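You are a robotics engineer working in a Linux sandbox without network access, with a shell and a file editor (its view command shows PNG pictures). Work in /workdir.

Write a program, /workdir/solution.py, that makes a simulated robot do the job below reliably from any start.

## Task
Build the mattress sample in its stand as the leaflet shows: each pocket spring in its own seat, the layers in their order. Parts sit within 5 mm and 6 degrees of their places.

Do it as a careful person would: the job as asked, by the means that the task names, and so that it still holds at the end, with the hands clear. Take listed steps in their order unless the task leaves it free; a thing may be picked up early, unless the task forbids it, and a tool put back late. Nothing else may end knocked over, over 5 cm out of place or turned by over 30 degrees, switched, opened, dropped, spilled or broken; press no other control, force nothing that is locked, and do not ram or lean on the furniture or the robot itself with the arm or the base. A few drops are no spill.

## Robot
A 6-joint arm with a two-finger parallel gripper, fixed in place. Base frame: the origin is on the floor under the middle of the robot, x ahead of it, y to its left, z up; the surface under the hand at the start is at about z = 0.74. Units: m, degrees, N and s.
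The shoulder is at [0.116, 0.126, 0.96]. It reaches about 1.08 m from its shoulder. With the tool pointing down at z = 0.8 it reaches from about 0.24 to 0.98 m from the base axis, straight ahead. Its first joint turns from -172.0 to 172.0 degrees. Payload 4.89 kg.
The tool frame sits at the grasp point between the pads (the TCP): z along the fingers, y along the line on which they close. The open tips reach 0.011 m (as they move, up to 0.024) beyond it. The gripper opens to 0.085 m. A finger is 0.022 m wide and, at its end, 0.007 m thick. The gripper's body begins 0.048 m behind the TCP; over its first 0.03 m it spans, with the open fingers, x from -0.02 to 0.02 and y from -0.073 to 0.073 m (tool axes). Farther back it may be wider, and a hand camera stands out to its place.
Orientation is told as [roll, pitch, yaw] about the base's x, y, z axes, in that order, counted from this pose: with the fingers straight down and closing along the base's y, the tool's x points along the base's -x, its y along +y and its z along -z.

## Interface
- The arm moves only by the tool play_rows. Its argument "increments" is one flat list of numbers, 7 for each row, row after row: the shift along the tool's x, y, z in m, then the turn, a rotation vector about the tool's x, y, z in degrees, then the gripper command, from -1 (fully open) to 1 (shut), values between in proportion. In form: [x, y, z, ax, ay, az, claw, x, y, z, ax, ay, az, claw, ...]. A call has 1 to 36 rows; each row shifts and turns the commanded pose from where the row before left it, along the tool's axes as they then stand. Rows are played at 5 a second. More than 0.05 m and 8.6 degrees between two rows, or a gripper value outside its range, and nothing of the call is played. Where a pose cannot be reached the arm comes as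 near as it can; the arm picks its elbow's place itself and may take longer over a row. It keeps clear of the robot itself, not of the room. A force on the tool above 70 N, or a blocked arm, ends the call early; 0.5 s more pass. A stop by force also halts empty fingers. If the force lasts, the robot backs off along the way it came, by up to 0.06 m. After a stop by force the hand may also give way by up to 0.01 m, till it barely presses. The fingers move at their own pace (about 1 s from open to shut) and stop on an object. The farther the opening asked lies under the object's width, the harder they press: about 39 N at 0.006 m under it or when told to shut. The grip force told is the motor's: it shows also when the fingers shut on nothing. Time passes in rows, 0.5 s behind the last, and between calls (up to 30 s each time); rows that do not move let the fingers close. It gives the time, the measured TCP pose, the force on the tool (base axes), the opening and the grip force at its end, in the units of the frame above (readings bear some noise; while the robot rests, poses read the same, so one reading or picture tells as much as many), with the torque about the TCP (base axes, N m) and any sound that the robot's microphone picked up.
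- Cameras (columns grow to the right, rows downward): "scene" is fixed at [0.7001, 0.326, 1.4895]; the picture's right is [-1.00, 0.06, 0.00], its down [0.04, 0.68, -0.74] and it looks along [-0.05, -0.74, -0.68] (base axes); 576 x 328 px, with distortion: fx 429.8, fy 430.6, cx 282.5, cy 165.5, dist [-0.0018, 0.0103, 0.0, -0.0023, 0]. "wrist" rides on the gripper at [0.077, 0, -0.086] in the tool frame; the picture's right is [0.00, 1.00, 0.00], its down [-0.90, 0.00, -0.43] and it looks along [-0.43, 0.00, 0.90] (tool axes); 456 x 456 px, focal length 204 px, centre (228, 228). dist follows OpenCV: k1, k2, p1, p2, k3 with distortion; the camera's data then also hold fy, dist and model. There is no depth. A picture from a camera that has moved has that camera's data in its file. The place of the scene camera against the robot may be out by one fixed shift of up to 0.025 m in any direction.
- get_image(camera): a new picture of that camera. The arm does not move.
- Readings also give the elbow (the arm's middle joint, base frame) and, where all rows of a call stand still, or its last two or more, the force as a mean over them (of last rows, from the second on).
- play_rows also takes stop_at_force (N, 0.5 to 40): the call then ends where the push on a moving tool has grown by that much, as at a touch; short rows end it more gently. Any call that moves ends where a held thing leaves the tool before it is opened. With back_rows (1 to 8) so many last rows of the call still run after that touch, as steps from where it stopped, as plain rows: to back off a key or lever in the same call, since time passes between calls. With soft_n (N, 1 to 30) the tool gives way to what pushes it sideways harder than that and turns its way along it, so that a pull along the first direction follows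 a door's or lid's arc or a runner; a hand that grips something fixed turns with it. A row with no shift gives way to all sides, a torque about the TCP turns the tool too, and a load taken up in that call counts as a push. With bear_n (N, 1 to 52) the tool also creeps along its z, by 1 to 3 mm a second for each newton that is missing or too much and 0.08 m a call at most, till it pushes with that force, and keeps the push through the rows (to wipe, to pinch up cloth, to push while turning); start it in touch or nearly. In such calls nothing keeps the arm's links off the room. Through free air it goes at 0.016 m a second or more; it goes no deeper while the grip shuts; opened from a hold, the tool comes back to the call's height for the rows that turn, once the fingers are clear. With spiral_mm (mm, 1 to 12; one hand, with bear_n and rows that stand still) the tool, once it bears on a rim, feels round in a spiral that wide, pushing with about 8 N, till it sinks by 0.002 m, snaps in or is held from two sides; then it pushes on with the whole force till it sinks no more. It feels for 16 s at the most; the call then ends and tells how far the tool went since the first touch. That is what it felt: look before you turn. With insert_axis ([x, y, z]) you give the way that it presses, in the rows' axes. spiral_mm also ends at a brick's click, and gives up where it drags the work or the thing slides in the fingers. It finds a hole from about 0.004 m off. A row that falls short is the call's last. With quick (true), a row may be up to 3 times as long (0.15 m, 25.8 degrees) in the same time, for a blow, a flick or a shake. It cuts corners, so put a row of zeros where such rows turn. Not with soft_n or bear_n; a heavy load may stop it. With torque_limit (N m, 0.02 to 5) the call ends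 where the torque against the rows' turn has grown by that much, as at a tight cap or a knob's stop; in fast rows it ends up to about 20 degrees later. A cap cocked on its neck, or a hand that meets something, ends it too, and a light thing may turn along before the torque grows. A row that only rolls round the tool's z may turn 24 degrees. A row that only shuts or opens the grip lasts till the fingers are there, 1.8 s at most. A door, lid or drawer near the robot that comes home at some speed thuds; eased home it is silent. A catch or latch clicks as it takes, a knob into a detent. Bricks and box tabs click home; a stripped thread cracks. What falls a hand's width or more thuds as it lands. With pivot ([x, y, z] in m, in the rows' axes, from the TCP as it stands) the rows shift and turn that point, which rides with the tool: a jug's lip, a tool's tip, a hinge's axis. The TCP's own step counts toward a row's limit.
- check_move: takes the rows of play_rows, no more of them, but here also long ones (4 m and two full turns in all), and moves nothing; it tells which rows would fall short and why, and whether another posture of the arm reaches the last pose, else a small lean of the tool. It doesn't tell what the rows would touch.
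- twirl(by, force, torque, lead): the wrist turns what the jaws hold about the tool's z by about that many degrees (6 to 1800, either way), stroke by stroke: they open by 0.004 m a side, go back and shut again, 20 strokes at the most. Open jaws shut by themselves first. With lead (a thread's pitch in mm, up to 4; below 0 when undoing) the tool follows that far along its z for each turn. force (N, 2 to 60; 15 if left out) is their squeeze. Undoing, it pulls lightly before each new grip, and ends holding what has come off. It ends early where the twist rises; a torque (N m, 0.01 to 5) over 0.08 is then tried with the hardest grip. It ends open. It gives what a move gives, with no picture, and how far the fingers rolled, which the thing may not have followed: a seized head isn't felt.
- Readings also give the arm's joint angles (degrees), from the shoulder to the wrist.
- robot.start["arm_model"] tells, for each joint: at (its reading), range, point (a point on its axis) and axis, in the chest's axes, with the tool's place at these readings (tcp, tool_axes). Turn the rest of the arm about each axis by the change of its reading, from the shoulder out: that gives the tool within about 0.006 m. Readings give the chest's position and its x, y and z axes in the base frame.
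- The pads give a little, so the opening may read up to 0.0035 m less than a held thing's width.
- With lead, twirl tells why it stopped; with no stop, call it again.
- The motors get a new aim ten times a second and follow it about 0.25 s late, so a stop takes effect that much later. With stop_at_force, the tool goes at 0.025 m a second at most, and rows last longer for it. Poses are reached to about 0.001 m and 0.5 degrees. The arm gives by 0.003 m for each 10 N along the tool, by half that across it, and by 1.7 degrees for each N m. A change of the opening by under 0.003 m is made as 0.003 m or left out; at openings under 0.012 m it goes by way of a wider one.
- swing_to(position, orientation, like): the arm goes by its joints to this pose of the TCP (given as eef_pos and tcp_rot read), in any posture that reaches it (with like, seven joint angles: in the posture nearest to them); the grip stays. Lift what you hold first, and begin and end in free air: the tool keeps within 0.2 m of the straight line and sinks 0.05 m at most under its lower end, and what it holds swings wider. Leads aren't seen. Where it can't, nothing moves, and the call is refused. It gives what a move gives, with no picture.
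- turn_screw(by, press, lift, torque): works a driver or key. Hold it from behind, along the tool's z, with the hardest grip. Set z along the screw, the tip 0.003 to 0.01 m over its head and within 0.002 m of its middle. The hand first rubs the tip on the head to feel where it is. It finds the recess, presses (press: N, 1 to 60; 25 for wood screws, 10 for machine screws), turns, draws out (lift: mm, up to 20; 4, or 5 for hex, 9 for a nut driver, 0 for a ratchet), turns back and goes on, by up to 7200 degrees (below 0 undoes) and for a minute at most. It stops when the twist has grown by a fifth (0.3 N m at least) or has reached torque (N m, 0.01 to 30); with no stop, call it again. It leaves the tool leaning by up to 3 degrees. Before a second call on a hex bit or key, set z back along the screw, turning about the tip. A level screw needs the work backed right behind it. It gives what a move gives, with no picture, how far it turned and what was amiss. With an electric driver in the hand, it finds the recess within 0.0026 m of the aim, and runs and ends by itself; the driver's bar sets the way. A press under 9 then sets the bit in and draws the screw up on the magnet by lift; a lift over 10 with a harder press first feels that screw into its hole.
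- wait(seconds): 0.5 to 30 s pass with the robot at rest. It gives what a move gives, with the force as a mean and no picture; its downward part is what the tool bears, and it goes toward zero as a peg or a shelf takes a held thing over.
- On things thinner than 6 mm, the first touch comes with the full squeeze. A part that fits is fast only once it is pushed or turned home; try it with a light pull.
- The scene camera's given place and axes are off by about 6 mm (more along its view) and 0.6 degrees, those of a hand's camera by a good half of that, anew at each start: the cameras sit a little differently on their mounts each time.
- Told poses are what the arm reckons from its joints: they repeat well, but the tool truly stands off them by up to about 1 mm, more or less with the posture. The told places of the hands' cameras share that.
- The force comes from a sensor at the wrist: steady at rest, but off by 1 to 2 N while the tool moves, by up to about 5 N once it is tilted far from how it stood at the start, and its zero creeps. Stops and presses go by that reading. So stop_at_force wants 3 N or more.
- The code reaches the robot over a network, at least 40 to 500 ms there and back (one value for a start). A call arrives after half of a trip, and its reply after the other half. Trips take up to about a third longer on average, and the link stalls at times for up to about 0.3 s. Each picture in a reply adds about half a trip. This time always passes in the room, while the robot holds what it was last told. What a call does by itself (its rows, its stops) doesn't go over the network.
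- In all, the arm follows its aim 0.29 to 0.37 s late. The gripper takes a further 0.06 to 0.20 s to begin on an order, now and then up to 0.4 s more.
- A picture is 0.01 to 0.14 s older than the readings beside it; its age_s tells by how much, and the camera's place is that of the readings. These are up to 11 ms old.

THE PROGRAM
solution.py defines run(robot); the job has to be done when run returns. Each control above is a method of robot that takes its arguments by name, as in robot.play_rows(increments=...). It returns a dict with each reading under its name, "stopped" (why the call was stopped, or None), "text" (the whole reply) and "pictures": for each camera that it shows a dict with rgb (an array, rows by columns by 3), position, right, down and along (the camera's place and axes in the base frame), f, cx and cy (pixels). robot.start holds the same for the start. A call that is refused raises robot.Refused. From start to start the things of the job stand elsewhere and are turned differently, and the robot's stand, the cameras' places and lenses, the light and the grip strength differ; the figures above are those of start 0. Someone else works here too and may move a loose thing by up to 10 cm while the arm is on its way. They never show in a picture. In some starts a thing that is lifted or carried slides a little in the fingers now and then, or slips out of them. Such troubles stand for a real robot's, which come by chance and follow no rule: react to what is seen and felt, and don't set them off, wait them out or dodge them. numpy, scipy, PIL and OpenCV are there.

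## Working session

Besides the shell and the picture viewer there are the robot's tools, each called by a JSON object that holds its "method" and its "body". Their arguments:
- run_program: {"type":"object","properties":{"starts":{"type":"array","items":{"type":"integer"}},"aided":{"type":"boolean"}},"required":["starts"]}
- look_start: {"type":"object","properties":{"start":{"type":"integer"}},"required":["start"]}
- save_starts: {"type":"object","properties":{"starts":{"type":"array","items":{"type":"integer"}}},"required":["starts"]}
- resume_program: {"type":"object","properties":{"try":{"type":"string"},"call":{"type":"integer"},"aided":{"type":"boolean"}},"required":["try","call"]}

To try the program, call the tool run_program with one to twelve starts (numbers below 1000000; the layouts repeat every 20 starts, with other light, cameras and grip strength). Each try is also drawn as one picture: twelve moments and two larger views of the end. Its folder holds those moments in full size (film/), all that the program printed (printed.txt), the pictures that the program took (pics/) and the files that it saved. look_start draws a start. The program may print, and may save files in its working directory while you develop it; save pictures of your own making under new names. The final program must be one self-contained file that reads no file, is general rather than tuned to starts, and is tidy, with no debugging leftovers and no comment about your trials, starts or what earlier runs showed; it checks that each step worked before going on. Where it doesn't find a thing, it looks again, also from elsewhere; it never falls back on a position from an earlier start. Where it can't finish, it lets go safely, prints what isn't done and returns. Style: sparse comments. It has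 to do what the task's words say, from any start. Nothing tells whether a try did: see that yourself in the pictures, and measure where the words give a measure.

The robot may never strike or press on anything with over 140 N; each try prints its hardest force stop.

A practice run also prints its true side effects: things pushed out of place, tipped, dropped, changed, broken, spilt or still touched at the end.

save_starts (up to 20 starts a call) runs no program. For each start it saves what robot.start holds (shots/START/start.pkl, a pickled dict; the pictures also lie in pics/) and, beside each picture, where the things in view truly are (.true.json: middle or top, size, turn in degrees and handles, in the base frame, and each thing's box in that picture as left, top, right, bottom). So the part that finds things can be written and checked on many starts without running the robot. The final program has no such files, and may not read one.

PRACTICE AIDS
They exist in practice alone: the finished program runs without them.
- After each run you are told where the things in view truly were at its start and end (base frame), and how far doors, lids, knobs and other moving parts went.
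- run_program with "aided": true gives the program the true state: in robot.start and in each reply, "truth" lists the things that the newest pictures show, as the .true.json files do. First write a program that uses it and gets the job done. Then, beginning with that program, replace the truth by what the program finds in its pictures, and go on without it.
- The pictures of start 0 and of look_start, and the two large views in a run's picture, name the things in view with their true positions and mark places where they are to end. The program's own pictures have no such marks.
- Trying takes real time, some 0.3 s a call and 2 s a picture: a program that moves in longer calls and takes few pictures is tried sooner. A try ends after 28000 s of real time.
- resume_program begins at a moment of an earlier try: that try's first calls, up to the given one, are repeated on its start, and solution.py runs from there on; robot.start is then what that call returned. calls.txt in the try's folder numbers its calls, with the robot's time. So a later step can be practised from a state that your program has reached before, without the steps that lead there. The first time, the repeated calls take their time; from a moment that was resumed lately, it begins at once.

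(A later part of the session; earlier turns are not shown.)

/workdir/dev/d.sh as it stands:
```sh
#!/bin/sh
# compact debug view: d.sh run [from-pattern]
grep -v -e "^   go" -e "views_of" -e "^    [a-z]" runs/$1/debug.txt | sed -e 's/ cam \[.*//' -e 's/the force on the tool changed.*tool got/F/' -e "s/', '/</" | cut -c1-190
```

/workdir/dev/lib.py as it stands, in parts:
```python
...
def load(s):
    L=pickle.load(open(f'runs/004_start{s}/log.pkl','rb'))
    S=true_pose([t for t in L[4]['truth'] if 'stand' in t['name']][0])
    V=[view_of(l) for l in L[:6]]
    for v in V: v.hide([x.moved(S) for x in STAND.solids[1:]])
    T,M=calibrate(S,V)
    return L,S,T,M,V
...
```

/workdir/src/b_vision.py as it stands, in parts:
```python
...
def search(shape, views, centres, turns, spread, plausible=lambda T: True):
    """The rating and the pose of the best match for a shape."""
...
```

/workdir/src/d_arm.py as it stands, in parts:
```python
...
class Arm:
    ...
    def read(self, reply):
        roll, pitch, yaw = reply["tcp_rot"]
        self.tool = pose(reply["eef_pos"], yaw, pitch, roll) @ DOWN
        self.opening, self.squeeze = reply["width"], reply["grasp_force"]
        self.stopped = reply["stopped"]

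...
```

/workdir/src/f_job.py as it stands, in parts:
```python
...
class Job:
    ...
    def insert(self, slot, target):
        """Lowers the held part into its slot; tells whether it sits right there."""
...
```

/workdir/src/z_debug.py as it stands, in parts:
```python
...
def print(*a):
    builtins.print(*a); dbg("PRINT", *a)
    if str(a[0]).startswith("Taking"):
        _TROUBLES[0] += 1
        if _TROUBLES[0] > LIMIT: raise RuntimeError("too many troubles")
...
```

```bash
cd /workdir && ls runs && for s in 4 5; do echo == $s; dev/d.sh 010_start$s | grep -v "track\|stays\|fingers" | head -90; done
```

```text
002_start0
003_start0
004_start14
004_start17
004_start2
004_start3
004_start4
004_start6
004_start7
004_start9
005_start14
006_start9
007_start17
007_start4
008_start4
009_start17
009_start2
009_start3
009_start4
010_start0
010_start10
010_start14
010_start2
010_start3
010_start4
010_start5
010_start9
011_start10
012_start10
== 4
 pic 0 call 5 t 8.0 ['confirm_stand<find_stand'] z 1.049 w 0.0853 f 0.1
   stand True [570.7, 99.2] -90.01 0.88 exp 1.00
   find base foam 5 [-382.9, 56.4, 11.6] yaw 118.6 tilt 0.0 0.87 err [1.0, 0.1, -0.4] tilt 0
   find felt pad 5 [330.4, 101.0, 7.1] yaw -107.0 tilt 0.1 0.95 err [1.2, -0.4, -0.4] tilt 0
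   find latex layer 5 [-209.5, 50.1, 12.0] yaw 89.8 tilt 0.1 0.86 err [1.3, -0.2, 0.0] tilt 0
   find blue spring 5 [80.8, 201.9, 49.9] yaw -61.0 tilt 0.1 0.91 err [0.7, 0.6, 0.1] tilt 0
   find blue spring 5 [-119.3, 159.8, 50.3] yaw -105.0 tilt 0.1 0.90 err [0.6, -0.4, 0.4] tilt 0
   find quilted top 5 [203.7, 92.0, 12.0] yaw 89.0 tilt 0.1 0.86 err [0.6, -0.3, -0.6] tilt 0
   find white spring 5 [-26.6, 144.6, 50.1] yaw 97.1 tilt 0.1 0.91 err [0.3, 0.3, 0.3] tilt 0
   find white spring 5 [56.9, 119.3, 50.0] yaw -52.6 tilt 0.1 0.92 err [0.8, -0.0, 0.2] tilt 0
SURVEY mount [-3.0, -3.2, -2.0] stand [570.7, 99.2] leaflet [13.6, 292.0, -0.3] yaw 1.3 tilt 0.0 
MOVE base foam (0, 0) tool in part [-0.0, 0.0, 12.9] lean 0
 pic 6 call 23 t 56.4 ['look<reach_next'] z 0.841 w 0.0725 f 0.0
   feel [-0.4, -0.6, -0.1] [-0.2, -0.0, -0.15] [-0.6, 0.3, 0.5]
 pic 7 call 26 t 62.7 ['pick<transfer'] z 0.765 w 0.0725 f 0.2
 pic 8 call 32 t 80.5 ['look<insert'] z 0.970 w 0.034 f 7.2
   held [-0.6, 0.2, 15.5] [-0.1, 0.3, -0.0] at [1.3, 88.4, 214.6] yaw 0.2 tilt 0.5 err [1.0, 0.2, -0.2] tilt 0
   feel [0.6, 0.1, -0.1] [-0.16, 0.1, -0.18] [-0.5, 0.4, 0.2]
 pic 9 call 37 t 87.8 ['look<insert'] z 0.958 w 0.034 f 7.3
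   held [-0.8, 0.1, 15.1] [-0.0, 0.4, 0.0] at [-0.4, -0.0, 202.2] yaw 0.2 tilt 0.3 err [1.3, -0.2, -0.5] tilt 0
   stop 39 stopped in row 33: F [0.571, 0.1012, 0.8046] [-0.4, -0.1, 0.3] 0.034 7.6 
   feel [1.0, 0.4, -16.2] [0.02, -0.39, -0.13] [-0.4, -0.1, 0.3]
 pic 10 call 40 t 97.5 ['insert<transfer'] z 0.805 w 0.034 f 7.6
   held [-1.5, 0.2, 14.7] [-0.0, 7.8, -0.0] at [-0.3, 0.5, 49.7] yaw 0.1 tilt 7.1 err [1.5, 0.2, -0.1] tilt 7
PRINT The base foam stopped 16 mm and 7 degrees off its place; lifting it again.
 pic 11 call 42 t 102.8 ['look<insert'] z 0.970 w 0.034 f 7.3
 pic 12 call 46 t 111.8 ['set_aside<back_off'] z 0.807 w 0.034 f 7.5
   held [-0.7, 0.3, 15.4] [-0.0, -10.3, 0.1] at [-100.3, -189.8, 51.3] yaw 0.2 tilt 17.8 err [1.5, -0.1, -0.4] tilt 18
   feel [-0.3, -0.6, -0.3] [-0.08, 0.08, -0.18] [0.2, -0.4, 3.3]
   stand True [570.8, 99.1] -89.96 0.85 exp 1.00
SURVEY mount [-3.0, -3.2, -2.0] stand [570.8, 99.1] leaflet [13.7, 291.9, -0.2] yaw 1.2 tilt 0.0 
MOVE base foam (0, 0) tool in part [-12.0, 0.0, 12.9] lean 0
 pic 18 call 69 t 165.2 ['look<reach_next'] z 0.841 w 0.0727 f 0.0
MOVE base foam (0, 0) tool in part [-20.0, -0.0, 12.9] lean 0
 pic 19 call 72 t 174.9 ['look<reach_next'] z 0.840 w 0.0727 f 0.2
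   feel [-0.0, 0.8, -0.6] [0.2, 0.19, 0.09] [-0.6, 0.4, 0.9]
 pic 20 call 75 t 181.2 ['pick<transfer'] z 0.765 w 0.0727 f 0.2
 pic 21 call 80 t 191.9 ['look<insert'] z 0.972 w 0.034 f 8.3
   held [19.9, -0.6, 16.2] [-0.0, 0.1, 0.0] at [-0.1, -89.4, 215.3] yaw -179.9 tilt 0.4 err [-0.2, 0.5, -0.5] tilt 0
   feel [-0.6, -0.2, 0.4] [0.23, 0.17, -0.09] [-0.1, -0.1, 0.8]
 pic 22 call 85 t 199.1 ['look<insert'] z 0.958 w 0.034 f 7.5
   held [19.9, -0.0, 15.7] [-0.0, 0.2, 0.0] at [-0.5, -0.4, 202.0] yaw -179.9 tilt 0.3 err [0.3, 0.5, -0.8] tilt 0
   stop 87 stopped in row 35: F [0.5711, 0.119, 0.7894] [-1.1, -0.1, 1.7] 0.034 7.6 
   feel [-0.1, -0.3, -0.5] [0.14, 0.22, -0.07] [-1.1, -0.1, 1.7]
 pic 23 call 88 t 209.4 ['insert<transfer'] z 0.789 w 0.034 f 7.6
   held [19.7, -0.6, 15.7] [0.0, 0.1, 0.1] at [-0.2, 0.9, 33.6] yaw -179.9 tilt 0.2 err [-0.3, -0.3, -0.2] tilt 0
 pic 24 call 91 t 214.2 ['look<transfer'] z 0.864 w 0.0725 f 0.0
MOVE white spring (1, 0) tool in part [-0.0, 0.0, 30.0] lean 0
 pic 25 call 94 t 219.3 ['look<reach_next'] z 0.895 w 0.0725 f 0.1
   feel [0.8, 0.0, 0.4] [0.1, 0.1, -0.06] [-0.4, 0.5, 1.1]
 pic 26 call 97 t 225.8 ['pick<transfer'] z 0.820 w 0.0725 f 0.1
 pic 27 call 102 t 234.8 ['look<insert'] z 0.982 w 0.0505 f 29.8
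   held [-0.6, -0.4, 30.1] [0.1, 0.8, 0.0] at [-81.1, 90.5, 211.6] yaw -179.9 tilt 0.8 err [0.7, 0.4, -0.3] tilt 0
   feel [0.6, 0.4, -0.6] [0.09, 0.17, -0.13] [-0.4, 0.4, 0.8]
 pic 28 call 107 t 246.4 ['look<insert'] z 0.877 w 0.0505 f 30.0
   held [-0.5, -0.4, 30.0] [0.1, 0.9, 0.0] at [-79.9, 0.1, 106.5] yaw -179.9 tilt 0.3 err [1.0, -0.1, 0.7] tilt 1
   stop 109 stopped in row 5: F [0.5717, 0.1789, 0.8603] [0.1, 0.0, 0.8] 0.05 29.9 
   feel [-0.1, -0.8, -1.3] [-0.1, -0.1, -0.13] [0.1, 0.0, 0.8]
 pic 29 call 110 t 250.7 ['insert<transfer'] z 0.860 w 0.05 f 29.9
   held [-0.4, -0.3, 30.0] [0.2, 0.7, -0.0] at [-80.7, 1.2, 90.2] yaw -179.9 tilt 0.4 err [0.2, 0.0, 0.3] tilt 1
 pic 30 call 113 t 255.2 ['look<transfer'] z 0.935 w 0.0727 f 0.1
MOVE blue spring (1, 1) tool in part [0.0, 0.0, 30.0] lean 0
 pic 31 call 116 t 261.0 ['look<reach_next'] z 0.895 w 0.0727 f 0.0
   feel [-0.1, 0.6, 0.4] [0.1, 0.1, -0.06] [0.2, 0.8, 1.0]
 pic 32 call 119 t 267.7 ['pick<transfer'] z 0.820 w 0.0727 f 0.0
 pic 33 call 124 t 277.0 ['look<insert'] z 0.983 w 0.0505 f 30.1
   held [-0.4, -0.2, 30.2] [0.4, 0.4, 0.0] at [-26.1, 90.6, 212.7] yaw -179.9 tilt 0.5 err [0.7, 0.5, -0.2] tilt 0
   feel [-0.4, -0.4, -0.8] [-0.26, -0.05, -0.13] [-0.2, 0.3, 0.6]
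 pic 34 call 129 t 288.1 ['look<insert'] z 0.877 w 0.0505 f 30.1
   held [0.1, -0.5, 30.0] [0.1, 0.6, 0.0] at [-26.6, 1.1, 106.8] yaw -179.9 tilt 0.2 err [0.3, -0.1, 0.0] tilt 1
   stop 131 stopped in row 5: F [0.5701, 0.1258, 0.8599] [-0.4, 0.3, 1.2] 0.0505 29.3 
   feel [-0.3, 0.6, -0.9] [0.04, 0.22, -0.13] [-0.4, 0.3, 1.2]
 pic 35 call 132 t 292.3 ['insert<transfer'] z 0.860 w 0.0505 f 29.3
   held [-0.2, -0.2, 29.8] [0.1, 0.2, 0.0] at [-27.1, -0.4, 90.0] yaw -179.9 tilt 0.3 err [0.8, 0.4, 0.1] tilt 0
 pic 36 call 135 t 297.0 ['look<transfer'] z 0.935 w 0.072 f 0.0
MOVE blue spring (1, 2) tool in part [0.0, 0.0, 30.0] lean 0
 pic 37 call 138 t 302.9 ['look<reach_next'] z 0.895 w 0.072 f 0.1
   feel [0.6, 0.3, 0.2] [-0.1, 0.2, 0.04] [-0.3, 0.4, 0.7]
 pic 38 call 141 t 309.3 ['pick<transfer'] z 0.820 w 0.072 f 0.0
 pic 39 call 146 t 318.8 ['look<insert'] z 0.983 w 0.0505 f 29.9
   held [-1.2, -0.2, 30.7] [0.1, 0.3, 0.0] at [27.3, 90.6, 211.7] yaw -179.8 tilt 0.4 err [0.0, 0.5, -0.2] tilt 0
   feel [-0.4, -0.2, 1.1] [-0.19, -0.16, -0.23] [-0.2, 0.7, 0.4]
 pic 40 call 151 t 329.9 ['look<insert'] z 0.876 w 0.0505 f 29.4
   held [-0.9, -0.3, 30.7] [0.1, 0.1, -0.0] at [27.2, 0.6, 104.7] yaw -179.8 tilt 0.4 err [0.0, 0.5, -0.1] tilt 1
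   feel [0.0, -0.2, -0.8] [0.11, 0.12, 0.27] [-0.2, 0.4, 0.8]
 pic 41 call 154 t 334.1 ['insert<transfer'] z 0.861 w 0.0505 f 30.3
   held [-1.4, -0.3, 30.1] [0.0, 0.1, 0.0] at [27.0, 0.7, 90.2] yaw 179.7 tilt 0.2 err [-0.2, 0.6, 0.4] tilt 0
 pic 42 call 157 t 338.6 ['look<transfer'] z 0.935 w 0.0715 f 0.2
MOVE white spring (1, 3) tool in part [0.0, -0.0, 30.0] lean 0
 pic 43 call 160 t 343.6 ['look<reach_next'] z 0.895 w 0.0715 f 0.0
== 5
 pic 0 call 4 t 6.0 ['confirm_stand<find_stand'] z 1.049 w 0.0853 f 0.1
   stand True [50.0, -570.5] 179.95 0.84 exp 1.00
   find base foam 5 [-408.3, 185.9, 11.2] yaw -36.8 tilt 0.1 0.84 err [-0.2, 0.7, -0.6] tilt 0
   find felt pad 5 [297.8, 47.3, 6.1] yaw -89.3 tilt 0.1 0.96 err [0.8, -0.4, -0.7] tilt 0
   find latex layer 5 [-210.9, 89.0, 11.8] yaw -88.5 tilt 0.1 0.82 err [0.1, 0.6, 0.3] tilt 0
   find blue spring 5 [95.5, 127.8, 49.3] yaw 42.1 tilt 0.1 0.96 err [0.5, 0.3, 0.1] tilt 0
   find blue spring 5 [57.9, 225.9, 49.6] yaw -150.4 tilt 0.1 0.94 err [0.0, 0.4, 0.3] tilt 0
   find quilted top 5 [211.0, 56.7, 12.5] yaw -86.1 tilt 0.1 0.84 err [0.0, 0.1, 0.5] tilt 0
   find white spring 5 [-131.2, 115.5, 50.1] yaw 178.7 tilt 0.1 0.91 err [-0.2, 0.2, 0.7] tilt 0
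   find white spring 5 [-127.5, 201.3, 50.2] yaw -79.5 tilt 0.1 0.91 err [0.6, -0.0, 0.7] tilt 0
SURVEY mount [4.4, 0.5, -0.5] stand [50.0, -570.5] leaflet [73.7, 295.5, -0.2] yaw 0.5 tilt 0.1 
MOVE base foam (0, 0) tool in part [0.0, 0.0, 12.9] lean 0
 pic 6 call 23 t 46.9 ['look<reach_next'] z 0.840 w 0.0725 f 0.1
   feel [-0.6, -0.6, 0.9] [0.2, 0.19, -0.08] [-0.2, 0.5, 0.1]
 pic 7 call 26 t 52.3 ['pick<transfer'] z 0.764 w 0.0725 f 0.1
 pic 8 call 31 t 63.7 ['look<insert'] z 0.970 w 0.0336 f 8.1
   held [0.1, -0.2, 21.2] [-0.0, 0.6, -0.1] at [0.1, 90.5, 207.6] yaw 0.1 tilt 0.2 err [0.9, 0.2, 0.4] tilt 0
   feel [-0.4, 0.1, -0.0] [-0.24, 0.07, -0.12] [-0.1, -0.1, 0.0]
 pic 9 call 36 t 69.1 ['look<insert'] z 0.963 w 0.0336 f 7.7
   held [0.4, -0.3, 21.0] [-0.0, 0.7, -0.1] at [0.3, -0.0, 201.4] yaw 0.1 tilt 0.3 err [0.1, -0.4, 0.2] tilt 0
   stop 38 stopped in row 35: F [0.0504, -0.5705, 0.795] [0.2, 0.8, 0.9] 0.0336 8.2 
   feel [0.4, -0.3, -0.2] [-0.03, -0.24, -0.13] [0.2, 0.8, 0.9]
 pic 10 call 39 t 78.2 ['insert<transfer'] z 0.795 w 0.0336 f 8.2
   held [0.4, -0.5, 20.7] [-0.0, 1.3, -0.1] at [-0.3, -0.5, 33.4] yaw 0.1 tilt 0.4 err [0.6, 0.0, 0.3] tilt 0
 pic 11 call 42 t 81.8 ['look<transfer'] z 0.870 w 0.0725 f 0.1
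MOVE white spring (1, 0) tool in part [0.0, 0.0, 30.0] lean 0
 pic 12 call 45 t 86.8 ['look<reach_next'] z 0.895 w 0.0725 f 0.0
PRINT Taking stock again: the white spring is not where it was seen.
   stand True [50.1, -570.5] 179.92 0.86 exp 1.00
   find white spring 5 [-79.7, 107.2, 49.8] yaw 34.8 tilt 0.1 0.89 err [0.3, -0.2, 0.5] tilt 0
SURVEY mount [4.4, 0.5, -0.5] stand [50.1, -570.5] leaflet [73.6, 295.5, -0.2] yaw 0.5 tilt 0.1 
MOVE white spring (1, 0) tool in part [0.0, 0.0, 30.0] lean 0
 pic 18 call 65 t 126.8 ['look<reach_next'] z 0.895 w 0.0725 f 0.0
   feel [-0.2, 0.2, 0.0] [0.2, -0.1, -0.18] [0.5, -0.1, 0.7]
 pic 19 call 68 t 132.2 ['pick<transfer'] z 0.820 w 0.0725 f 0.1
 pic 20 call 73 t 139.1 ['look<insert'] z 0.982 w 0.0505 f 32.2
   held [-0.0, -0.4, 29.8] [0.2, -0.1, 0.0] at [-81.3, 90.3, 211.5] yaw -179.8 tilt 0.2 err [-0.6, 0.0, 0.2] tilt 0
   feel [1.0, -0.7, 0.0] [-0.22, 0.19, -0.03] [0.1, 0.2, 0.4]
 pic 21 call 78 t 149.2 ['look<insert'] z 0.876 w 0.0505 f 31.6
   held [0.4, -0.3, 29.0] [0.1, 0.6, 0.0] at [-80.5, 0.4, 106.0] yaw -179.8 tilt 0.8 err [0.2, 0.1, 0.8] tilt 0
   stop 80 stopped in row 5: F [0.132, -0.5703, 0.8604] [0.5, -0.2, 0.8] 0.0505 31.4 
   feel [0.5, -0.0, -2.4] [0.26, -0.09, -0.03] [0.5, -0.2, 0.8]
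 pic 22 call 81 t 152.2 ['insert<transfer'] z 0.860 w 0.0505 f 31.4
   held [0.1, 0.1, 29.3] [0.0, 0.2, 0.0] at [-82.0, -0.3, 90.3] yaw -179.8 tilt 0.7 err [-0.2, 0.4, 1.1] tilt 1
 pic 23 call 84 t 155.6 ['look<transfer'] z 0.935 w 0.0719 f 0.1
MOVE blue spring (1, 1) tool in part [-0.0, 0.0, 30.0] lean 0
 pic 24 call 87 t 160.3 ['look<reach_next'] z 0.895 w 0.0719 f 0.1
   feel [-0.4, -0.3, -0.1] [-0.1, 0.1, -0.18] [0.1, 0.0, 0.3]
 pic 25 call 90 t 165.7 ['pick<transfer'] z 0.820 w 0.0719 f 0.1
 pic 26 call 95 t 173.5 ['look<insert'] z 0.983 w 0.0496 f 31.4
   held [0.2, -0.0, 29.9] [0.3, -0.1, -0.0] at [-27.5, 89.8, 211.8] yaw -179.8 tilt 0.1 err [-0.7, 0.5, 0.6] tilt 0
   feel [-0.1, -0.9, -0.5] [0.08, 0.15, -0.03] [-0.2, -0.2, -0.1]
 pic 27 call 100 t 182.8 ['look<insert'] z 0.876 w 0.0496 f 32.1
   held [0.8, -0.1, 29.5] [0.1, 0.3, 0.0] at [-27.5, 1.1, 106.1] yaw -179.8 tilt 0.6 err [-0.8, -0.3, 0.9] tilt 0
   stop 102 stopped in row 5: F [0.0788, -0.5707, 0.86] [0.0, -0.3, 0.7] 0.0496 31.9 
   feel [0.2, -0.2, -1.5] [-0.03, -0.05, -0.03] [0.0, -0.3, 0.7]
 pic 28 call 103 t 185.8 ['insert<transfer'] z 0.860 w 0.0496 f 31.9
   held [0.4, -0.1, 29.4] [0.1, -0.1, 0.0] at [-28.4, 0.2, 89.8] yaw -179.8 tilt 0.5 err [-0.6, -0.2, 0.6] tilt 1
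 pic 29 call 106 t 189.2 ['look<transfer'] z 0.935 w 0.0725 f 0.1
MOVE blue spring (1, 2) tool in part [0.0, 0.0, 30.0] lean 15
 pic 30 call 109 t 194.3 ['look<reach_next'] z 0.895 w 0.0725 f 0.0
   feel [0.1, 0.2, 0.3] [-0.08, -0.2, -0.08] [-0.6, 0.3, 0.2]
 pic 31 call 112 t 199.7 ['pick<transfer'] z 0.820 w 0.0725 f 0.1
   stop 116 stopped in row 12: the held thing left the tool; the commanded pose is now the measured one [0.0242, -0.6614, 0.9044] [-0.9, 0.4, -0.1] 0.0325 0.1 
   wait 0.0325 0.1
   stand True [49.9, -570.5] 179.93 0.87 exp 1.00
   find blue spring 5 [35.3, 131.5, 49.1] yaw 178.4 tilt 0.1 0.95 err [0.5, 0.0, -0.2] tilt 0
SURVEY mount [4.4, 0.5, -0.5] stand [49.9, -570.5] leaflet [73.5, 295.4, -0.2] yaw 0.5 tilt 0.1 
MOVE blue spring (1, 2) tool in part [0.0, 0.0, 30.0] lean 15
 pic 37 call 138 t 245.0 ['look<reach_next'] z 0.895 w 0.0725 f 0.0
   feel [0.3, -0.3, -0.4] [0.01, -0.0, 0.02] [-0.7, 0.2, 0.5]
 pic 38 call 141 t 250.2 ['pick<transfer'] z 0.820 w 0.0725 f 0.0
 pic 39 call 146 t 257.2 ['look<insert'] z 0.983 w 0.0508 f 31.7
   held [7.4, 0.1, 28.9] [0.0, 15.7, -0.0] at [25.8, 89.9, 212.1] yaw 0.3 tilt 0.6 err [0.7, -0.4, 0.9] tilt 0
   feel [1.2, -0.0, -1.1] [-0.23, -0.09, -0.09] [-0.4, 0.4, 0.2]
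 pic 40 call 151 t 266.4 ['look<insert'] z 0.876 w 0.0508 f 32.2
   held [6.5, 0.0, 29.8] [0.3, 15.1, -0.0] at [26.0, 0.3, 105.2] yaw 0.3 tilt 0.8 err [2.0, -0.1, 0.1] tilt 1
   stop 153 stopped in row 5: F [0.025, -0.5703, 0.8604] [-0.1, 0.1, 1.0] 0.0508 32.2 
   feel [-0.5, -0.6, -0.9] [-0.17, -0.03, -0.02] [-0.1, 0.1, 1.0]
 pic 41 call 154 t 269.5 ['insert<transfer'] z 0.860 w 0.0508 f 32.2
   held [6.2, 0.1, 29.6] [0.3, 15.4, -0.0] at [26.8, -0.2, 89.4] yaw 0.2 tilt 0.5 err [1.7, 0.4, 0.2] tilt 0
 pic 42 call 157 t 272.9 ['look<transfer'] z 0.935 w 0.0725 f 0.1
MOVE white spring (1, 3) tool in part [0.0, 0.0, 30.0] lean 30
 pic 43 call 161 t 285.2 ['look<reach_next'] z 0.895 w 0.0725 f 0.0
   feel [-0.1, -0.1, 0.7] [-0.06, 0.2, -0.06] [-0.1, -0.5, 1.5]
 pic 44 call 164 t 290.6 ['pick<transfer'] z 0.820 w 0.0725 f 0.0
 pic 45 call 169 t 299.1 ['look<insert'] z 0.981 w 0.0496 f 31.8
   held [-14.3, 0.1, 24.0] [0.0, -30.5, 0.0] at [80.4, 90.2, 212.1] yaw -179.7 tilt 0.6 err [-0.7, -0.2, 2.0] tilt 0
   feel [-1.0, -0.1, 0.9] [0.07, -0.0, -0.18] [-1.5, 0.2, 0.5]
 pic 46 call 174 t 308.7 ['look<insert'] z 0.873 w 0.0496 f 31.9
```

```bash
cd /workdir && cat dev/lib.py && cat > dev/t_seat.py <<'EOF'
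import sys,pickle,glob,numpy as np
sys.path.insert(0,'/workdir')
from dev.lib import *
names=['foam','white','blue','blue','white','felt','latex','quilt']
for run in sys.argv[1:]:
    log=pickle.load(open(f'runs/{run}/log.pkl','rb'))
    prev=None
    for i,e in enumerate(log):
        if e['held'] is None or e['truth'] is None: prev=None; continue
        h=e['held']; est=(e['tool']@e['seat'])[:3,3]
        t=min(e['truth'][:9],key=lambda t:np.linalg.norm(np.array(t['centre'])-est))
        c=np.linalg.inv(e['tool'])@np.r_[t['centre'],1]
        lean=180-np.degrees(np.arccos(e['tool'][2,2]))
        if prev is None:
            prev=e['seat'][:3,3]
        d=(c[:3]-prev)*1000
        if np.abs(d).max()>2.2: print(run,i,names[h],e['tag'][:12],'lean %.0f'%lean,'seat0',np.round(prev*1000,1),'true-seat0',np.round(d,1),'tilt',t['tilt'])
EOF
python3 -m dev.t_seat 010_start{0,2,3,4,5,9,10,14} 009_start17
```

```text
import glob,pickle,json,sys,time
exec(''.join(open(f).read() for f in sorted(glob.glob('/workdir/src/[a-y]_*.py'))))
sys.path.insert(0,'/workdir')
from dev.mont import mont
np.set_printoptions(precision=2,suppress=True,linewidth=200)
def tool_of(l): return pose(l['p'],l['rot'][2],l['rot'][1],l['rot'][0])@DOWN
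def view_of(l,mount=None): return View(l['pic'],tool_of(l) if l['cam']=='wrist' else None,l['width'],mount if l['cam']=='wrist' else None)
def draw(v,items=(),f=1,mask=True):
    im=np.clip(v.rgb[:,:,::-1],0,255).astype('u1').copy()
    if mask:
        m=cv2.resize((v.reach<8).astype('u1'),None,fx=3,fy=3,interpolation=cv2.INTER_NEAREST)[:im.shape[0],:im.shape[1]]
        im[cv2.morphologyEx(m,cv2.MORPH_GRADIENT,np.ones((2,2),'u1'))>0]=(255,0,255)
    im=cv2.resize(im,None,fx=f,fy=f,interpolation=cv2.INTER_CUBIC)
    for s,T in items:
        p=apply(T,s.outline(v,T)[0]);uv=v.project(p)[0];seen=v.sight(p)[2]
        for q,o in zip(uv,seen):
            if np.abs(q).max()<2000: cv2.circle(im,tuple(int(x) for x in np.rint(((q+.5)*f-.5)*16)),14,(0,0,255) if o else (255,255,0),-1,cv2.LINE_AA,4)
    return im
def true_pose(t):
    c=list(t['centre'])
    if 'stand' in t['name']:c[2]=.74
    return pose(c,t['yaw'])
SH=[FOAM,WHITE,BLUE,BLUE,WHITE,FELT,LATEX,QUILT]
def load(s):
    L=pickle.load(open(f'runs/004_start{s}/log.pkl','rb'))
    S=true_pose([t for t in L[4]['truth'] if 'stand' in t['name']][0])
    V=[view_of(l) for l in L[:6]]
    for v in V: v.hide([x.moved(S) for x in STAND.solids[1:]])
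    T,M=calibrate(S,V)
    return L,S,T,M,V
ALL=[STAND,LEAFLET]+SH
def logview(l): return View(l['pic'],l['tool'],l['width'],l['mount'])
def logworld(l):
    W=World()
    for t,T in zip((W.stand,W.leaflet,*W.parts),l['poses']): t.put(T)
    return W
def getlog(r): return pickle.load(open(glob.glob(f'/workdir/runs/{r}/log.pkl')[0],'rb'))
010_start0 63 quilt look<insert lean 0 seat0 [-26.1   0.   12.3] true-seat0 [ 0.6 -0.1  3. ] tilt 3
010_start0 64 quilt look<insert lean 3 seat0 [-26.1   0.   12.3] true-seat0 [ 0.6 -0.2  2.9] tilt 0
010_start0 65 quilt insert<trans lean 3 seat0 [-26.1   0.   12.3] true-seat0 [0.6 0.2 2.9] tilt 0
010_start2 39 felt look<insert lean 4 seat0 [-25.4   0.   21.3] true-seat0 [-2.2  0.2 -0.9] tilt 4
010_start3 52 latex look<insert lean 1 seat0 [-25.6   0.   12.1] true-seat0 [1.1 0.1 2.6] tilt 2
010_start3 53 latex insert<trans lean 3 seat0 [-25.6   0.   12.1] true-seat0 [ 0.9 -0.4  2.8] tilt 0
010_start3 57 quilt look<insert lean 0 seat0 [-40.9   0.   13.5] true-seat0 [ 1.9 -0.4  3.7] tilt 5
010_start3 58 quilt look<insert lean 5 seat0 [-40.9   0.   13.5] true-seat0 [ 1.3 -0.1  3.8] tilt 0
010_start3 59 quilt insert<trans lean 5 seat0 [-40.9   0.   13.5] true-seat0 [2.5 0.  3.6] tilt 0
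010_start5 8 foam look<insert lean 1 seat0 [-0.1  0.  13.8] true-seat0 [ 1.1 -0.4  7.8] tilt 0
010_start5 9 foam look<insert lean 1 seat0 [-0.1  0.  13.8] true-seat0 [0.5 0.1 7.4] tilt 0
010_start5 10 foam insert<trans lean 1 seat0 [-0.1  0.  13.8] true-seat0 [ 1.1 -0.5  7.2] tilt 0
010_start5 71 felt look<insert lean 0 seat0 [-25.4   0.   18.6] true-seat0 [0.3 0.2 3.5] tilt 2
010_start5 72 felt insert<trans lean 3 seat0 [-25.4   0.   18.6] true-seat0 [0.1 0.2 3.2] tilt 1
010_start9 44 felt look<insert lean 45 seat0 [30.   0.  57.8] true-seat0 [-1.   0.3  5.2] tilt 4
010_start9 45 felt look<insert lean 48 seat0 [30.   0.  57.8] true-seat0 [-1.7  0.5  5.1] tilt 1
010_start9 46 felt insert<trans lean 52 seat0 [30.   0.  57.8] true-seat0 [-2.8  0.5  5.9] tilt 0
010_start9 47 felt look<insert lean 52 seat0 [30.   0.  57.8] true-seat0 [-3.4  0.4  6.6] tilt 0
010_start9 48 felt look<insert lean 56 seat0 [30.   0.  57.8] true-seat0 [-2.8  0.3  6.5] tilt 4
010_start9 49 felt insert<trans lean 55 seat0 [30.   0.  57.8] true-seat0 [-5.4  0.5  7.4] tilt 0
010_start9 50 felt look<insert lean 55 seat0 [30.   0.  57.8] true-seat0 [-5.5  0.8  8.2] tilt 0
010_start9 51 felt look<insert lean 57 seat0 [30.   0.  57.8] true-seat0 [-5.8  0.5  7.3] tilt 3
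010_start9 52 felt insert<trans lean 57 seat0 [30.   0.  57.8] true-seat0 [-6.3 -0.4  8.8] tilt 0
010_start9 53 felt look<insert lean 57 seat0 [30.   0.  57.8] true-seat0 [-6.5  0.7  8.7] tilt 0
010_start10 8 foam look<insert lean 0 seat0 [-0.   0.  14.1] true-seat0 [ 0.2 -0.6  4.3] tilt 0
010_start10 9 foam look<insert lean 0 seat0 [-0.   0.  14.1] true-seat0 [0.3 0.  4. ] tilt 0
010_start10 10 foam insert<trans lean 0 seat0 [-0.   0.  14.1] true-seat0 [ 0.6 -0.3  3.7] tilt 0
010_start14 52 felt insert<trans lean 17 seat0 [ 5.1  0.  21.5] true-seat0 [-0.8 -0.4 -2.2] tilt 10
010_start14 54 felt set_aside<tr lean 27 seat0 [ 5.1  0.  21.5] true-seat0 [-1.3  0.1 -2.2] tilt 0
009_start17 100 felt look<insert lean 2 seat0 [ 1.1  0.  21.2] true-seat0 [ 3.1  0.8 -1.2] tilt 1
009_start17 101 felt look<insert lean 2 seat0 [ 1.1  0.  21.2] true-seat0 [ 2.5  0.5 -1.3] tilt 1
009_start17 102 felt insert<trans lean 2 seat0 [ 1.1  0.  21.2] true-seat0 [ 2.4  1.1 -2.7] tilt 9
009_start17 103 felt look<insert lean 2 seat0 [ 1.1  0.  21.2] true-seat0 [ 3.   1.  -2.3] tilt 9
009_start17 104 felt look<insert lean 7 seat0 [ 1.1  0.  21.2] true-seat0 [ 2.8  0.4 -2.5] tilt 0
009_start17 105 felt insert<trans lean 7 seat0 [ 1.1  0.  21.2] true-seat0 [ 2.   1.1 -2.9] tilt 9
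009_start17 106 felt look<insert lean 7 seat0 [ 1.1  0.  21.2] true-seat0 [ 2.5  1.1 -3.4] tilt 9
009_start17 107 felt look<insert lean 16 seat0 [ 1.1  0.  21.2] true-seat0 [ 2.5  0.6 -3.6] tilt 0
009_start17 108 felt insert<trans lean 17 seat0 [ 1.1  0.  21.2] true-seat0 [ 1.4  0.9 -3.7] tilt 7
009_start17 109 felt look<insert lean 16 seat0 [ 1.1  0.  21.2] true-seat0 [ 1.5  0.4 -2.8] tilt 2
009_start17 110 felt set_aside<tr lean 15 seat0 [ 1.1  0.  21.2] true-seat0 [ 1.6  0.5 -2.5] tilt 0
```

```bash
cd /workdir && cat dev/t_plan.py && time python3 -m dev.t_plan 2>&1 | cut -c1-260; dev/d.sh 010_start9 | grep -v "track\|stays\|fingers" | sed -n '/MOVE felt/,$p' | head -60
```

```text
from dev.lib import *
class Rb:
    def __init__(s,st): s.start=st
def world_of(s):
    d={};springs=[]
    for c in('scene','wrist'):
        for t in json.load(open(f'shots/{s}/pics/000_{c}.true.json'))['things']:
            if t['name']=='pocket spring':
                if all(np.linalg.norm(np.subtract(t['centre'],u['centre']))>.01 for u in springs): springs.append(t)
            elif t['name']=='leaflet': d.setdefault('leaf',[]).append(t)
            else: d[t['name']]=t
    extra={1:((.57,.15),90),5:((.05,-.57),0),18:((.51,-.368),45),19:((.51,-.438),45)}
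    S=true_pose(d['sample stand']) if 'sample stand' in d else pose((*extra[s][0],.74),extra[s][1])
    W=World();W.move_stand(S);S=W.stand.pose
    d.setdefault('leaf',[]).append(dict(centre=list(apply(S,np.array([[0,.39,0]]))[0]),yaw=heading(S),far=1))
    t=min([t for t in d['leaf'] if np.linalg.norm(np.array(t['centre'])-S[:3,3])<.5][:1],key=lambda t:np.linalg.norm(np.array(t['centre'])-S[:3,3]));c=pose(t['centre'][:2]+[.74],t['yaw'])
    if (c[:3,1]@c[:3,3])<0:c=c@pose(yaw=180)
    W.leaflet.put(c@pose((0,-.0965,0)))
    for p in W.parts:
        t=(springs.pop(0) if springs else None) if p.shape.round else d.get(p.shape.name)
        p.put(true_pose(t) if t else S@pose((.1*len(W.lost())-.3,-.15,p.shape.height/2)))
    return W
if __name__=='__main__':
  for s in map(int,sys.argv[1:]) if sys.argv[1:] else range(20):
    st=pickle.load(open(f'shots/{s}/start.pkl','rb'));A=Arm(Rb(st));W=world_of(s);P=Planner(A,W)
    m,r,_=A.posture(A.tool[None]); assert abs(r[0]-st['joint angles'][6])<1
    out=[];T0=time.time()
    for k in range(14):
        if not W.progress()[1]:break
        t0=time.time()
        try: part,slot,tool,_=P.next_move()
        except Trouble as e: out.append('FAIL');break
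        ok=next(P.routes(A.tool,raised(tool,HOVER)),None) is not None
        seat=inverse(tool)@part.pose
        if part.shape.round: seat=inverse(tool)@min(P.variants(part.shape,part.pose),key=lambda T:turn_between(T@DOWN,tool))
        c,target=min(P.landings(part,seat,slot,P.targets(part,slot)),key=lambda t:t[0])
        g=inverse(seat)
        out.append('%s%s%s(p%d,s%d,r%.0f,%.0fs)'%(part.shape.colour[0],'' if slot else '*','' if ok else '!noroute',round(np.degrees(np.arcsin(-g[0,2]))),round(g[0,3]*1000),P.room(tool,HOVER,P.obstacles())*1000,time.time()-t0))
        part.put(target);A.tool=raised(target@g,HOVER)
    print(s,' '.join(out).replace('p0,s0,','').replace(',0s',''))
0 s(r8,1s) w(r9) b(r9) b(r9) w(r9) g(p0,s25,r8,1s) y(p0,s-25,r8) w(p0,s25,r8,1s)
1 s(r8) w(r8) b(r9) b(r9) w(r9) g(p0,s-25,r8,1s) y(p0,s25,r8,1s) w(p0,s-25,r8,1s)
2 s(r8,1s) w(r9) b(r9) b(r9) w(r9) g(p0,s-25,r8,1s) y(p0,s-25,r8) w(p0,s-25,r8,1s)
3 s(r8,1s) w(r9) b(r9) b(r9) w(r9) g(p0,s25,r8,1s) y(p0,s25,r8,1s) w(p0,s40,r8,1s)
4 s(r8,1s) w(r9) b(r9) b(r9) w(r9) g(p0,s25,r8) y(p0,s25,r8) w(p0,s25,r8)
5 s(r8,1s) w(r8) b(r9) b(p15,s0,r9) w(p30,s0,r9,1s) g(p-30,s0,r8,1s) y(p0,s-25,r8) w(p30,s0,r8,1s)
6 s(r8,1s) w(r9) b(r9) b(r9) w(r9) g(p0,s25,r8,1s) y(p0,s25,r8) w(p0,s25,r8,1s)
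7 s(r8,1s) w(r9) b(r9) b(r9) w(r9) g(p0,s25,r8,1s) y(p0,s-25,r8) w(p0,s25,r8)
8 s(r8,1s) w(r9) b(r8) b(r9) w(r9) g(p0,s25,r8,1s) y(p0,s25,r8) w(p0,s25,r8,1s)
9 s(r8,1s) w(r9) b(r9) b(r9) w(p-15,s0,r9) g(p-45,s-60,r8,2s) y(p0,s40,r8,1s) w(p30,s0,r8,1s)
10 s(r8,1s) w(r9) b(r9) b(r9) w(r9) g(p0,s25,r8) y(p0,s-60,r5,1s) w(p0,s25,r8)
11 s(r8,1s) w(r9) b(r9) b(r9) w(r9) g(p0,s25,r8,1s) y(p0,s-25,r8) w(p0,s-25,r8)
12 s(r8,1s) w(r9) b(r9) b(r9,1s) w(r9) g(p0,s25,r8) y(p0,s-25,r8) w(p0,s25,r8)
13 s(r8,1s) w(r8) b(r9) b(r9) w(r9) g(p0,s25,r8,1s) y(p15,s-12,r7,1s) w(p0,s25,r8,1s)
14 s(r8,1s) w(r9) b(r9) b(r9) w(p-15,s0,r9) g(p15,s0,r8,1s) y(p0,s25,r8,1s) w(p45,s0,r6,1s)
15 s(r8) w(r9) b(r9) b(r9) w(r9) g(p30,s20,r8,1s) y(p0,s-25,r8) w(p30,s0,r8,1s)
16 s(r8,1s) w(r9) b(r9) b(r9) w(r9) g(p0,s25,r8) y(p0,s-25,r8,1s) w(p0,s-25,r6,1s)
17 s(r8,1s) w(r9) b(r9) b(r9) w(r9) g(p0,s25,r8) y(p0,s-25,r8) w(p0,s-25,r8)
18 s(r8,1s) w(r9) b(r9) b(r9) w(r9) g(p0,s-25,r8) y(p0,s25,r8) w(p0,s-25,r8,1s)
19 s(r8) w(r9) b(r9) b(r9) w(r9) g(p0,s-25,r8) y(p0,s25,r8) w(p0,s25,r8,1s)
MOVE felt pad (2, 0) tool in part [-60.0, 0.0, 17.7] lean 45
 pic 42 call 153 t 325.9 ['look<reach_next'] z 0.841 w 0.0727 f 0.0
   feel [-0.6, 0.0, -0.8] [0.11, 0.2, 0.09] [0.5, -0.3, -0.4]
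 pic 43 call 156 t 332.4 ['pick<transfer'] z 0.766 w 0.0727 f 0.0
 pic 44 call 161 t 347.0 ['look<insert'] z 0.971 w 0.038 f 11.7
   held [25.3, 0.0, 63.3] [0.1, -48.0, 0.2] at [1.6, -90.7, 204.5] yaw -180.0 tilt 2.9 err [-2.5, 0.3, -2.8] tilt 4
   feel [-0.1, 0.7, 0.4] [0.2, -0.09, -0.08] [0.5, -1.6, 0.1]
 pic 45 call 166 t 354.5 ['look<insert'] z 0.961 w 0.038 f 11.6
   held [32.2, 1.0, 58.2] [-0.2, -52.0, 0.7] at [1.1, -1.5, 206.4] yaw -179.2 tilt 4.1 err [-0.9, -0.5, 6.0] tilt 1
   stop 168 stopped in row 12: F [0.166, -0.5727, 0.9056] [0.4, -1.1, -1.0] 0.038 12.0 
   feel [6.6, 0.1, -5.6] [-0.2, 0.14, 0.21] [0.4, -1.1, -1.0]
 pic 46 call 169 t 359.8 ['insert<transfer'] z 0.906 w 0.038 f 12.0
   held [39.1, 2.2, 52.2] [-0.3, -57.3, 1.0] at [-0.9, -1.6, 164.9] yaw 180.0 tilt 5.2 err [-1.9, -1.7, 16.5] tilt 0
PRINT The felt pad stopped 17 mm and 5 degrees off its place; lifting it again.
 pic 47 call 171 t 362.6 ['look<insert'] z 0.947 w 0.038 f 11.7
   held [32.2, 1.1, 58.0] [-0.3, -55.6, 1.0] at [-0.7, -0.6, 197.7] yaw 179.9 tilt 3.4 err [-1.7, -0.7, 8.3] tilt 0
   feel [-0.3, 0.6, -0.3] [-0.01, -0.14, 0.11] [0.3, -1.5, -0.5]
 pic 48 call 174 t 366.6 ['look<insert'] z 0.944 w 0.038 f 11.7
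   held [31.3, 0.7, 59.8] [-0.3, -55.1, 0.9] at [0.6, -0.4, 196.3] yaw 179.9 tilt 0.4 err [-1.4, -0.4, 5.9] tilt 4
   stop 176 stopped in row 11: F [0.1675, -0.5737, 0.9062] [0.5, -1.1, -0.6] 0.038 11.9 
   feel [8.7, -1.0, -6.8] [-0.13, -0.12, -0.13] [0.5, -1.1, -0.6]
 pic 49 call 177 t 371.8 ['insert<transfer'] z 0.906 w 0.038 f 11.9
   held [37.2, 2.4, 55.3] [-0.2, -59.5, 0.8] at [-1.0, -0.8, 165.3] yaw 179.8 tilt 4.5 err [-0.9, -1.9, 15.9] tilt 0
PRINT The felt pad stopped 17 mm and 5 degrees off its place; lifting it again.
 pic 50 call 179 t 374.6 ['look<insert'] z 0.949 w 0.038 f 12.5
   held [29.0, 1.0, 61.5] [-0.3, -57.6, 0.8] at [-0.1, -0.1, 197.6] yaw 179.8 tilt 2.6 err [-1.1, -0.2, 6.2] tilt 0
   feel [0.4, 0.2, 0.4] [-0.21, -0.13, -0.0] [0.4, -1.4, -0.5]
 pic 51 call 182 t 378.5 ['look<insert'] z 0.947 w 0.038 f 12.1
   held [28.5, 0.8, 62.8] [-0.3, -57.4, 0.8] at [1.3, -0.2, 197.3] yaw 179.8 tilt 0.1 err [0.4, -0.3, 4.9] tilt 3
   stop 184 stopped in row 12: F [0.1689, -0.5728, 0.9048] [0.5, -1.8, -0.6] 0.038 12.0 
   feel [6.7, -0.1, -5.1] [-0.19, 0.08, 0.03] [0.5, -1.8, -0.6]
 pic 52 call 185 t 383.8 ['insert<transfer'] z 0.905 w 0.038 f 12.0
   held [34.7, 1.9, 58.3] [-0.3, -61.6, 0.8] at [-1.2, -1.2, 163.2] yaw 179.8 tilt 4.1 err [-1.1, -2.3, 13.8] tilt 0
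PRINT The felt pad stopped 15 mm and 4 degrees off its place; lifting it again.
 pic 53 call 187 t 386.6 ['look<insert'] z 0.950 w 0.038 f 12.4
   held [34.5, -1.3, 59.3] [0.1, -63.8, 0.2] at [-0.1, 2.0, 207.5] yaw 179.1 tilt 6.3 err [-0.1, 2.0, 13.1] tilt 0
   stop 188 stopped in row 12: F [0.1689, -0.5731, 0.9043] [0.6, -1.4, 0.7] 0.038 12.1 
   feel [117.6, -0.1, -75.1] [-0.0, -0.1, 0.0] [0.6, -1.4, 0.7]
 pic 54 call 191 t 394.7 ['look<transfer'] z 0.980 w 0.0724 f 0.2
   stand False [99.8, -570.8] 179.94 0.23 exp 0.77
PRINT Taking stock again: the stand is not where it was seen.
 pic 60 call 209 t 432.7 ['find_stand<survey'] z 1.060 w 0.0724 f 0.1
 pic 61 call 213 t 441.2 ['find_stand<survey'] z 1.048 w 0.0724 f 0.0
 pic 62 call 216 t 448.9 ['confirm_stand<find_stand'] z 1.050 w 0.0724 f 0.0
 pic 63 call 221 t 460.1 ['find_stand<survey'] z 1.048 w 0.0724 f 0.0
 pic 64 call 226 t 472.3 ['find_stand<survey'] z 1.051 w 0.0724 f 0.0
 pic 65 call 231 t 487.4 ['find_stand<survey'] z 1.048 w 0.0724 f 0.1
 pic 66 call 235 t 494.8 ['find_stand<survey'] z 1.049 w 0.0724 f 0.0
PRINT Taking stock again: the stand was not found.
 pic 67 call 238 t 497.5 ['find_stand<survey'] z 1.060 w 0.0724 f 0.1
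 pic 68 call 243 t 512.2 ['find_stand<survey'] z 1.050 w 0.0724 f 0.1
 pic 69 call 247 t 520.3 ['find_stand<survey'] z 1.048 w 0.0724 f 0.1
 pic 70 call 252 t 532.4 ['find_stand<survey'] z 1.051 w 0.0724 f 0.1
 pic 71 call 257 t 547.4 ['find_stand<survey'] z 1.048 w 0.0724 f 0.0
 pic 72 call 261 t 554.9 ['find_stand<survey'] z 1.049 w 0.0724 f 0.1
PRINT Taking stock again: the stand was not found.
 pic 73 call 264 t 557.7 ['find_stand<survey'] z 1.061 w 0.0724 f 0.1
 pic 74 call 269 t 572.6 ['find_stand<survey'] z 1.046 w 0.0724 f 0.0
 pic 75 call 272 t 579.5 ['confirm_stand<find_stand'] z 1.078 w 0.0724 f 0.1
 pic 76 call 276 t 588.4 ['find_stand<survey'] z 1.049 w 0.0724 f 0.0
real	1m18.745s
user	1m17.718s
sys	0m0.559s
```

```bash
cd /workdir && grep -v "track\|stays\|fingers" runs/010_start4/debug.txt | sed -n '/pic 8 /,/pic 10 /p' | cut -c1-150; python3 - <<'EOF'
import re,glob,numpy as np
R=[]
for f in glob.glob('/workdir/runs/010_start*/debug.txt'):
    L=open(f).read().split('\n')
    for i,l in enumerate(L):
        if l.startswith('   feel'):
            a=eval(re.search(r'\[.*?\]',l).group())
            for j in range(i+1,min(i+12,len(L))):
                if L[j].startswith('   feel') or L[j].startswith('MOVE') or 'pick<' in L[j] or "'pick'" in L[j]: break
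                if L[j].startswith('   go'):
                    b=eval(re.search(r'\[.*?\]',L[j]).group())
                    if abs(a[2])<2: R.append(a+b)
                    break
R=np.array(R);print(len(R),R.std(0),np.abs(R).max(0),np.corrcoef(R[:,0],R[:,3])[0,1])
EOF
```

```text
 pic 8 call 32 t 80.5 ['look', 'insert'] z 0.970 w 0.034 f 7.2 cam [0.3, 0.6, 0.6]
   held [-0.6, 0.2, 15.5] [-0.1, 0.3, -0.0] at [1.3, 88.4, 214.6] yaw 0.2 tilt 0.5 err [1.0, 0.2, -0.2] tilt 0
   go [-0.3, 0.1, 0.2] [-0.16, 0.1, 0.32]
   feel [0.6, 0.1, -0.1] [-0.16, 0.1, -0.18] [-0.5, 0.4, 0.2]
 pic 9 call 37 t 87.8 ['look', 'insert'] z 0.958 w 0.034 f 7.3 cam [0.1, 1.0, 0.3]
   held [-0.8, 0.1, 15.1] [-0.0, 0.4, 0.0] at [-0.4, -0.0, 202.2] yaw 0.2 tilt 0.3 err [1.3, -0.2, -0.5] tilt 0
   go [-0.7, 0.1, -0.7] [-0.18, 0.21, -0.23]
   stop 39 stopped in row 33: the force on the tool changed by as much as was asked; the commanded pose now lies on the row's line, as far along as th
   feel [1.0, 0.4, -16.2] [0.02, -0.39, -0.13] [-0.4, -0.1, 0.3]
 pic 10 call 40 t 97.5 ['insert', 'transfer'] z 0.805 w 0.034 f 7.6 cam [0.2, 0.8, 0.1]
137 [0.51405106 0.49462344 0.56999588 0.31283142 0.36406898 0.39369803] [2.1 1.7 1.8 0.9 0.9 1.3] -0.10496418012237801
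```

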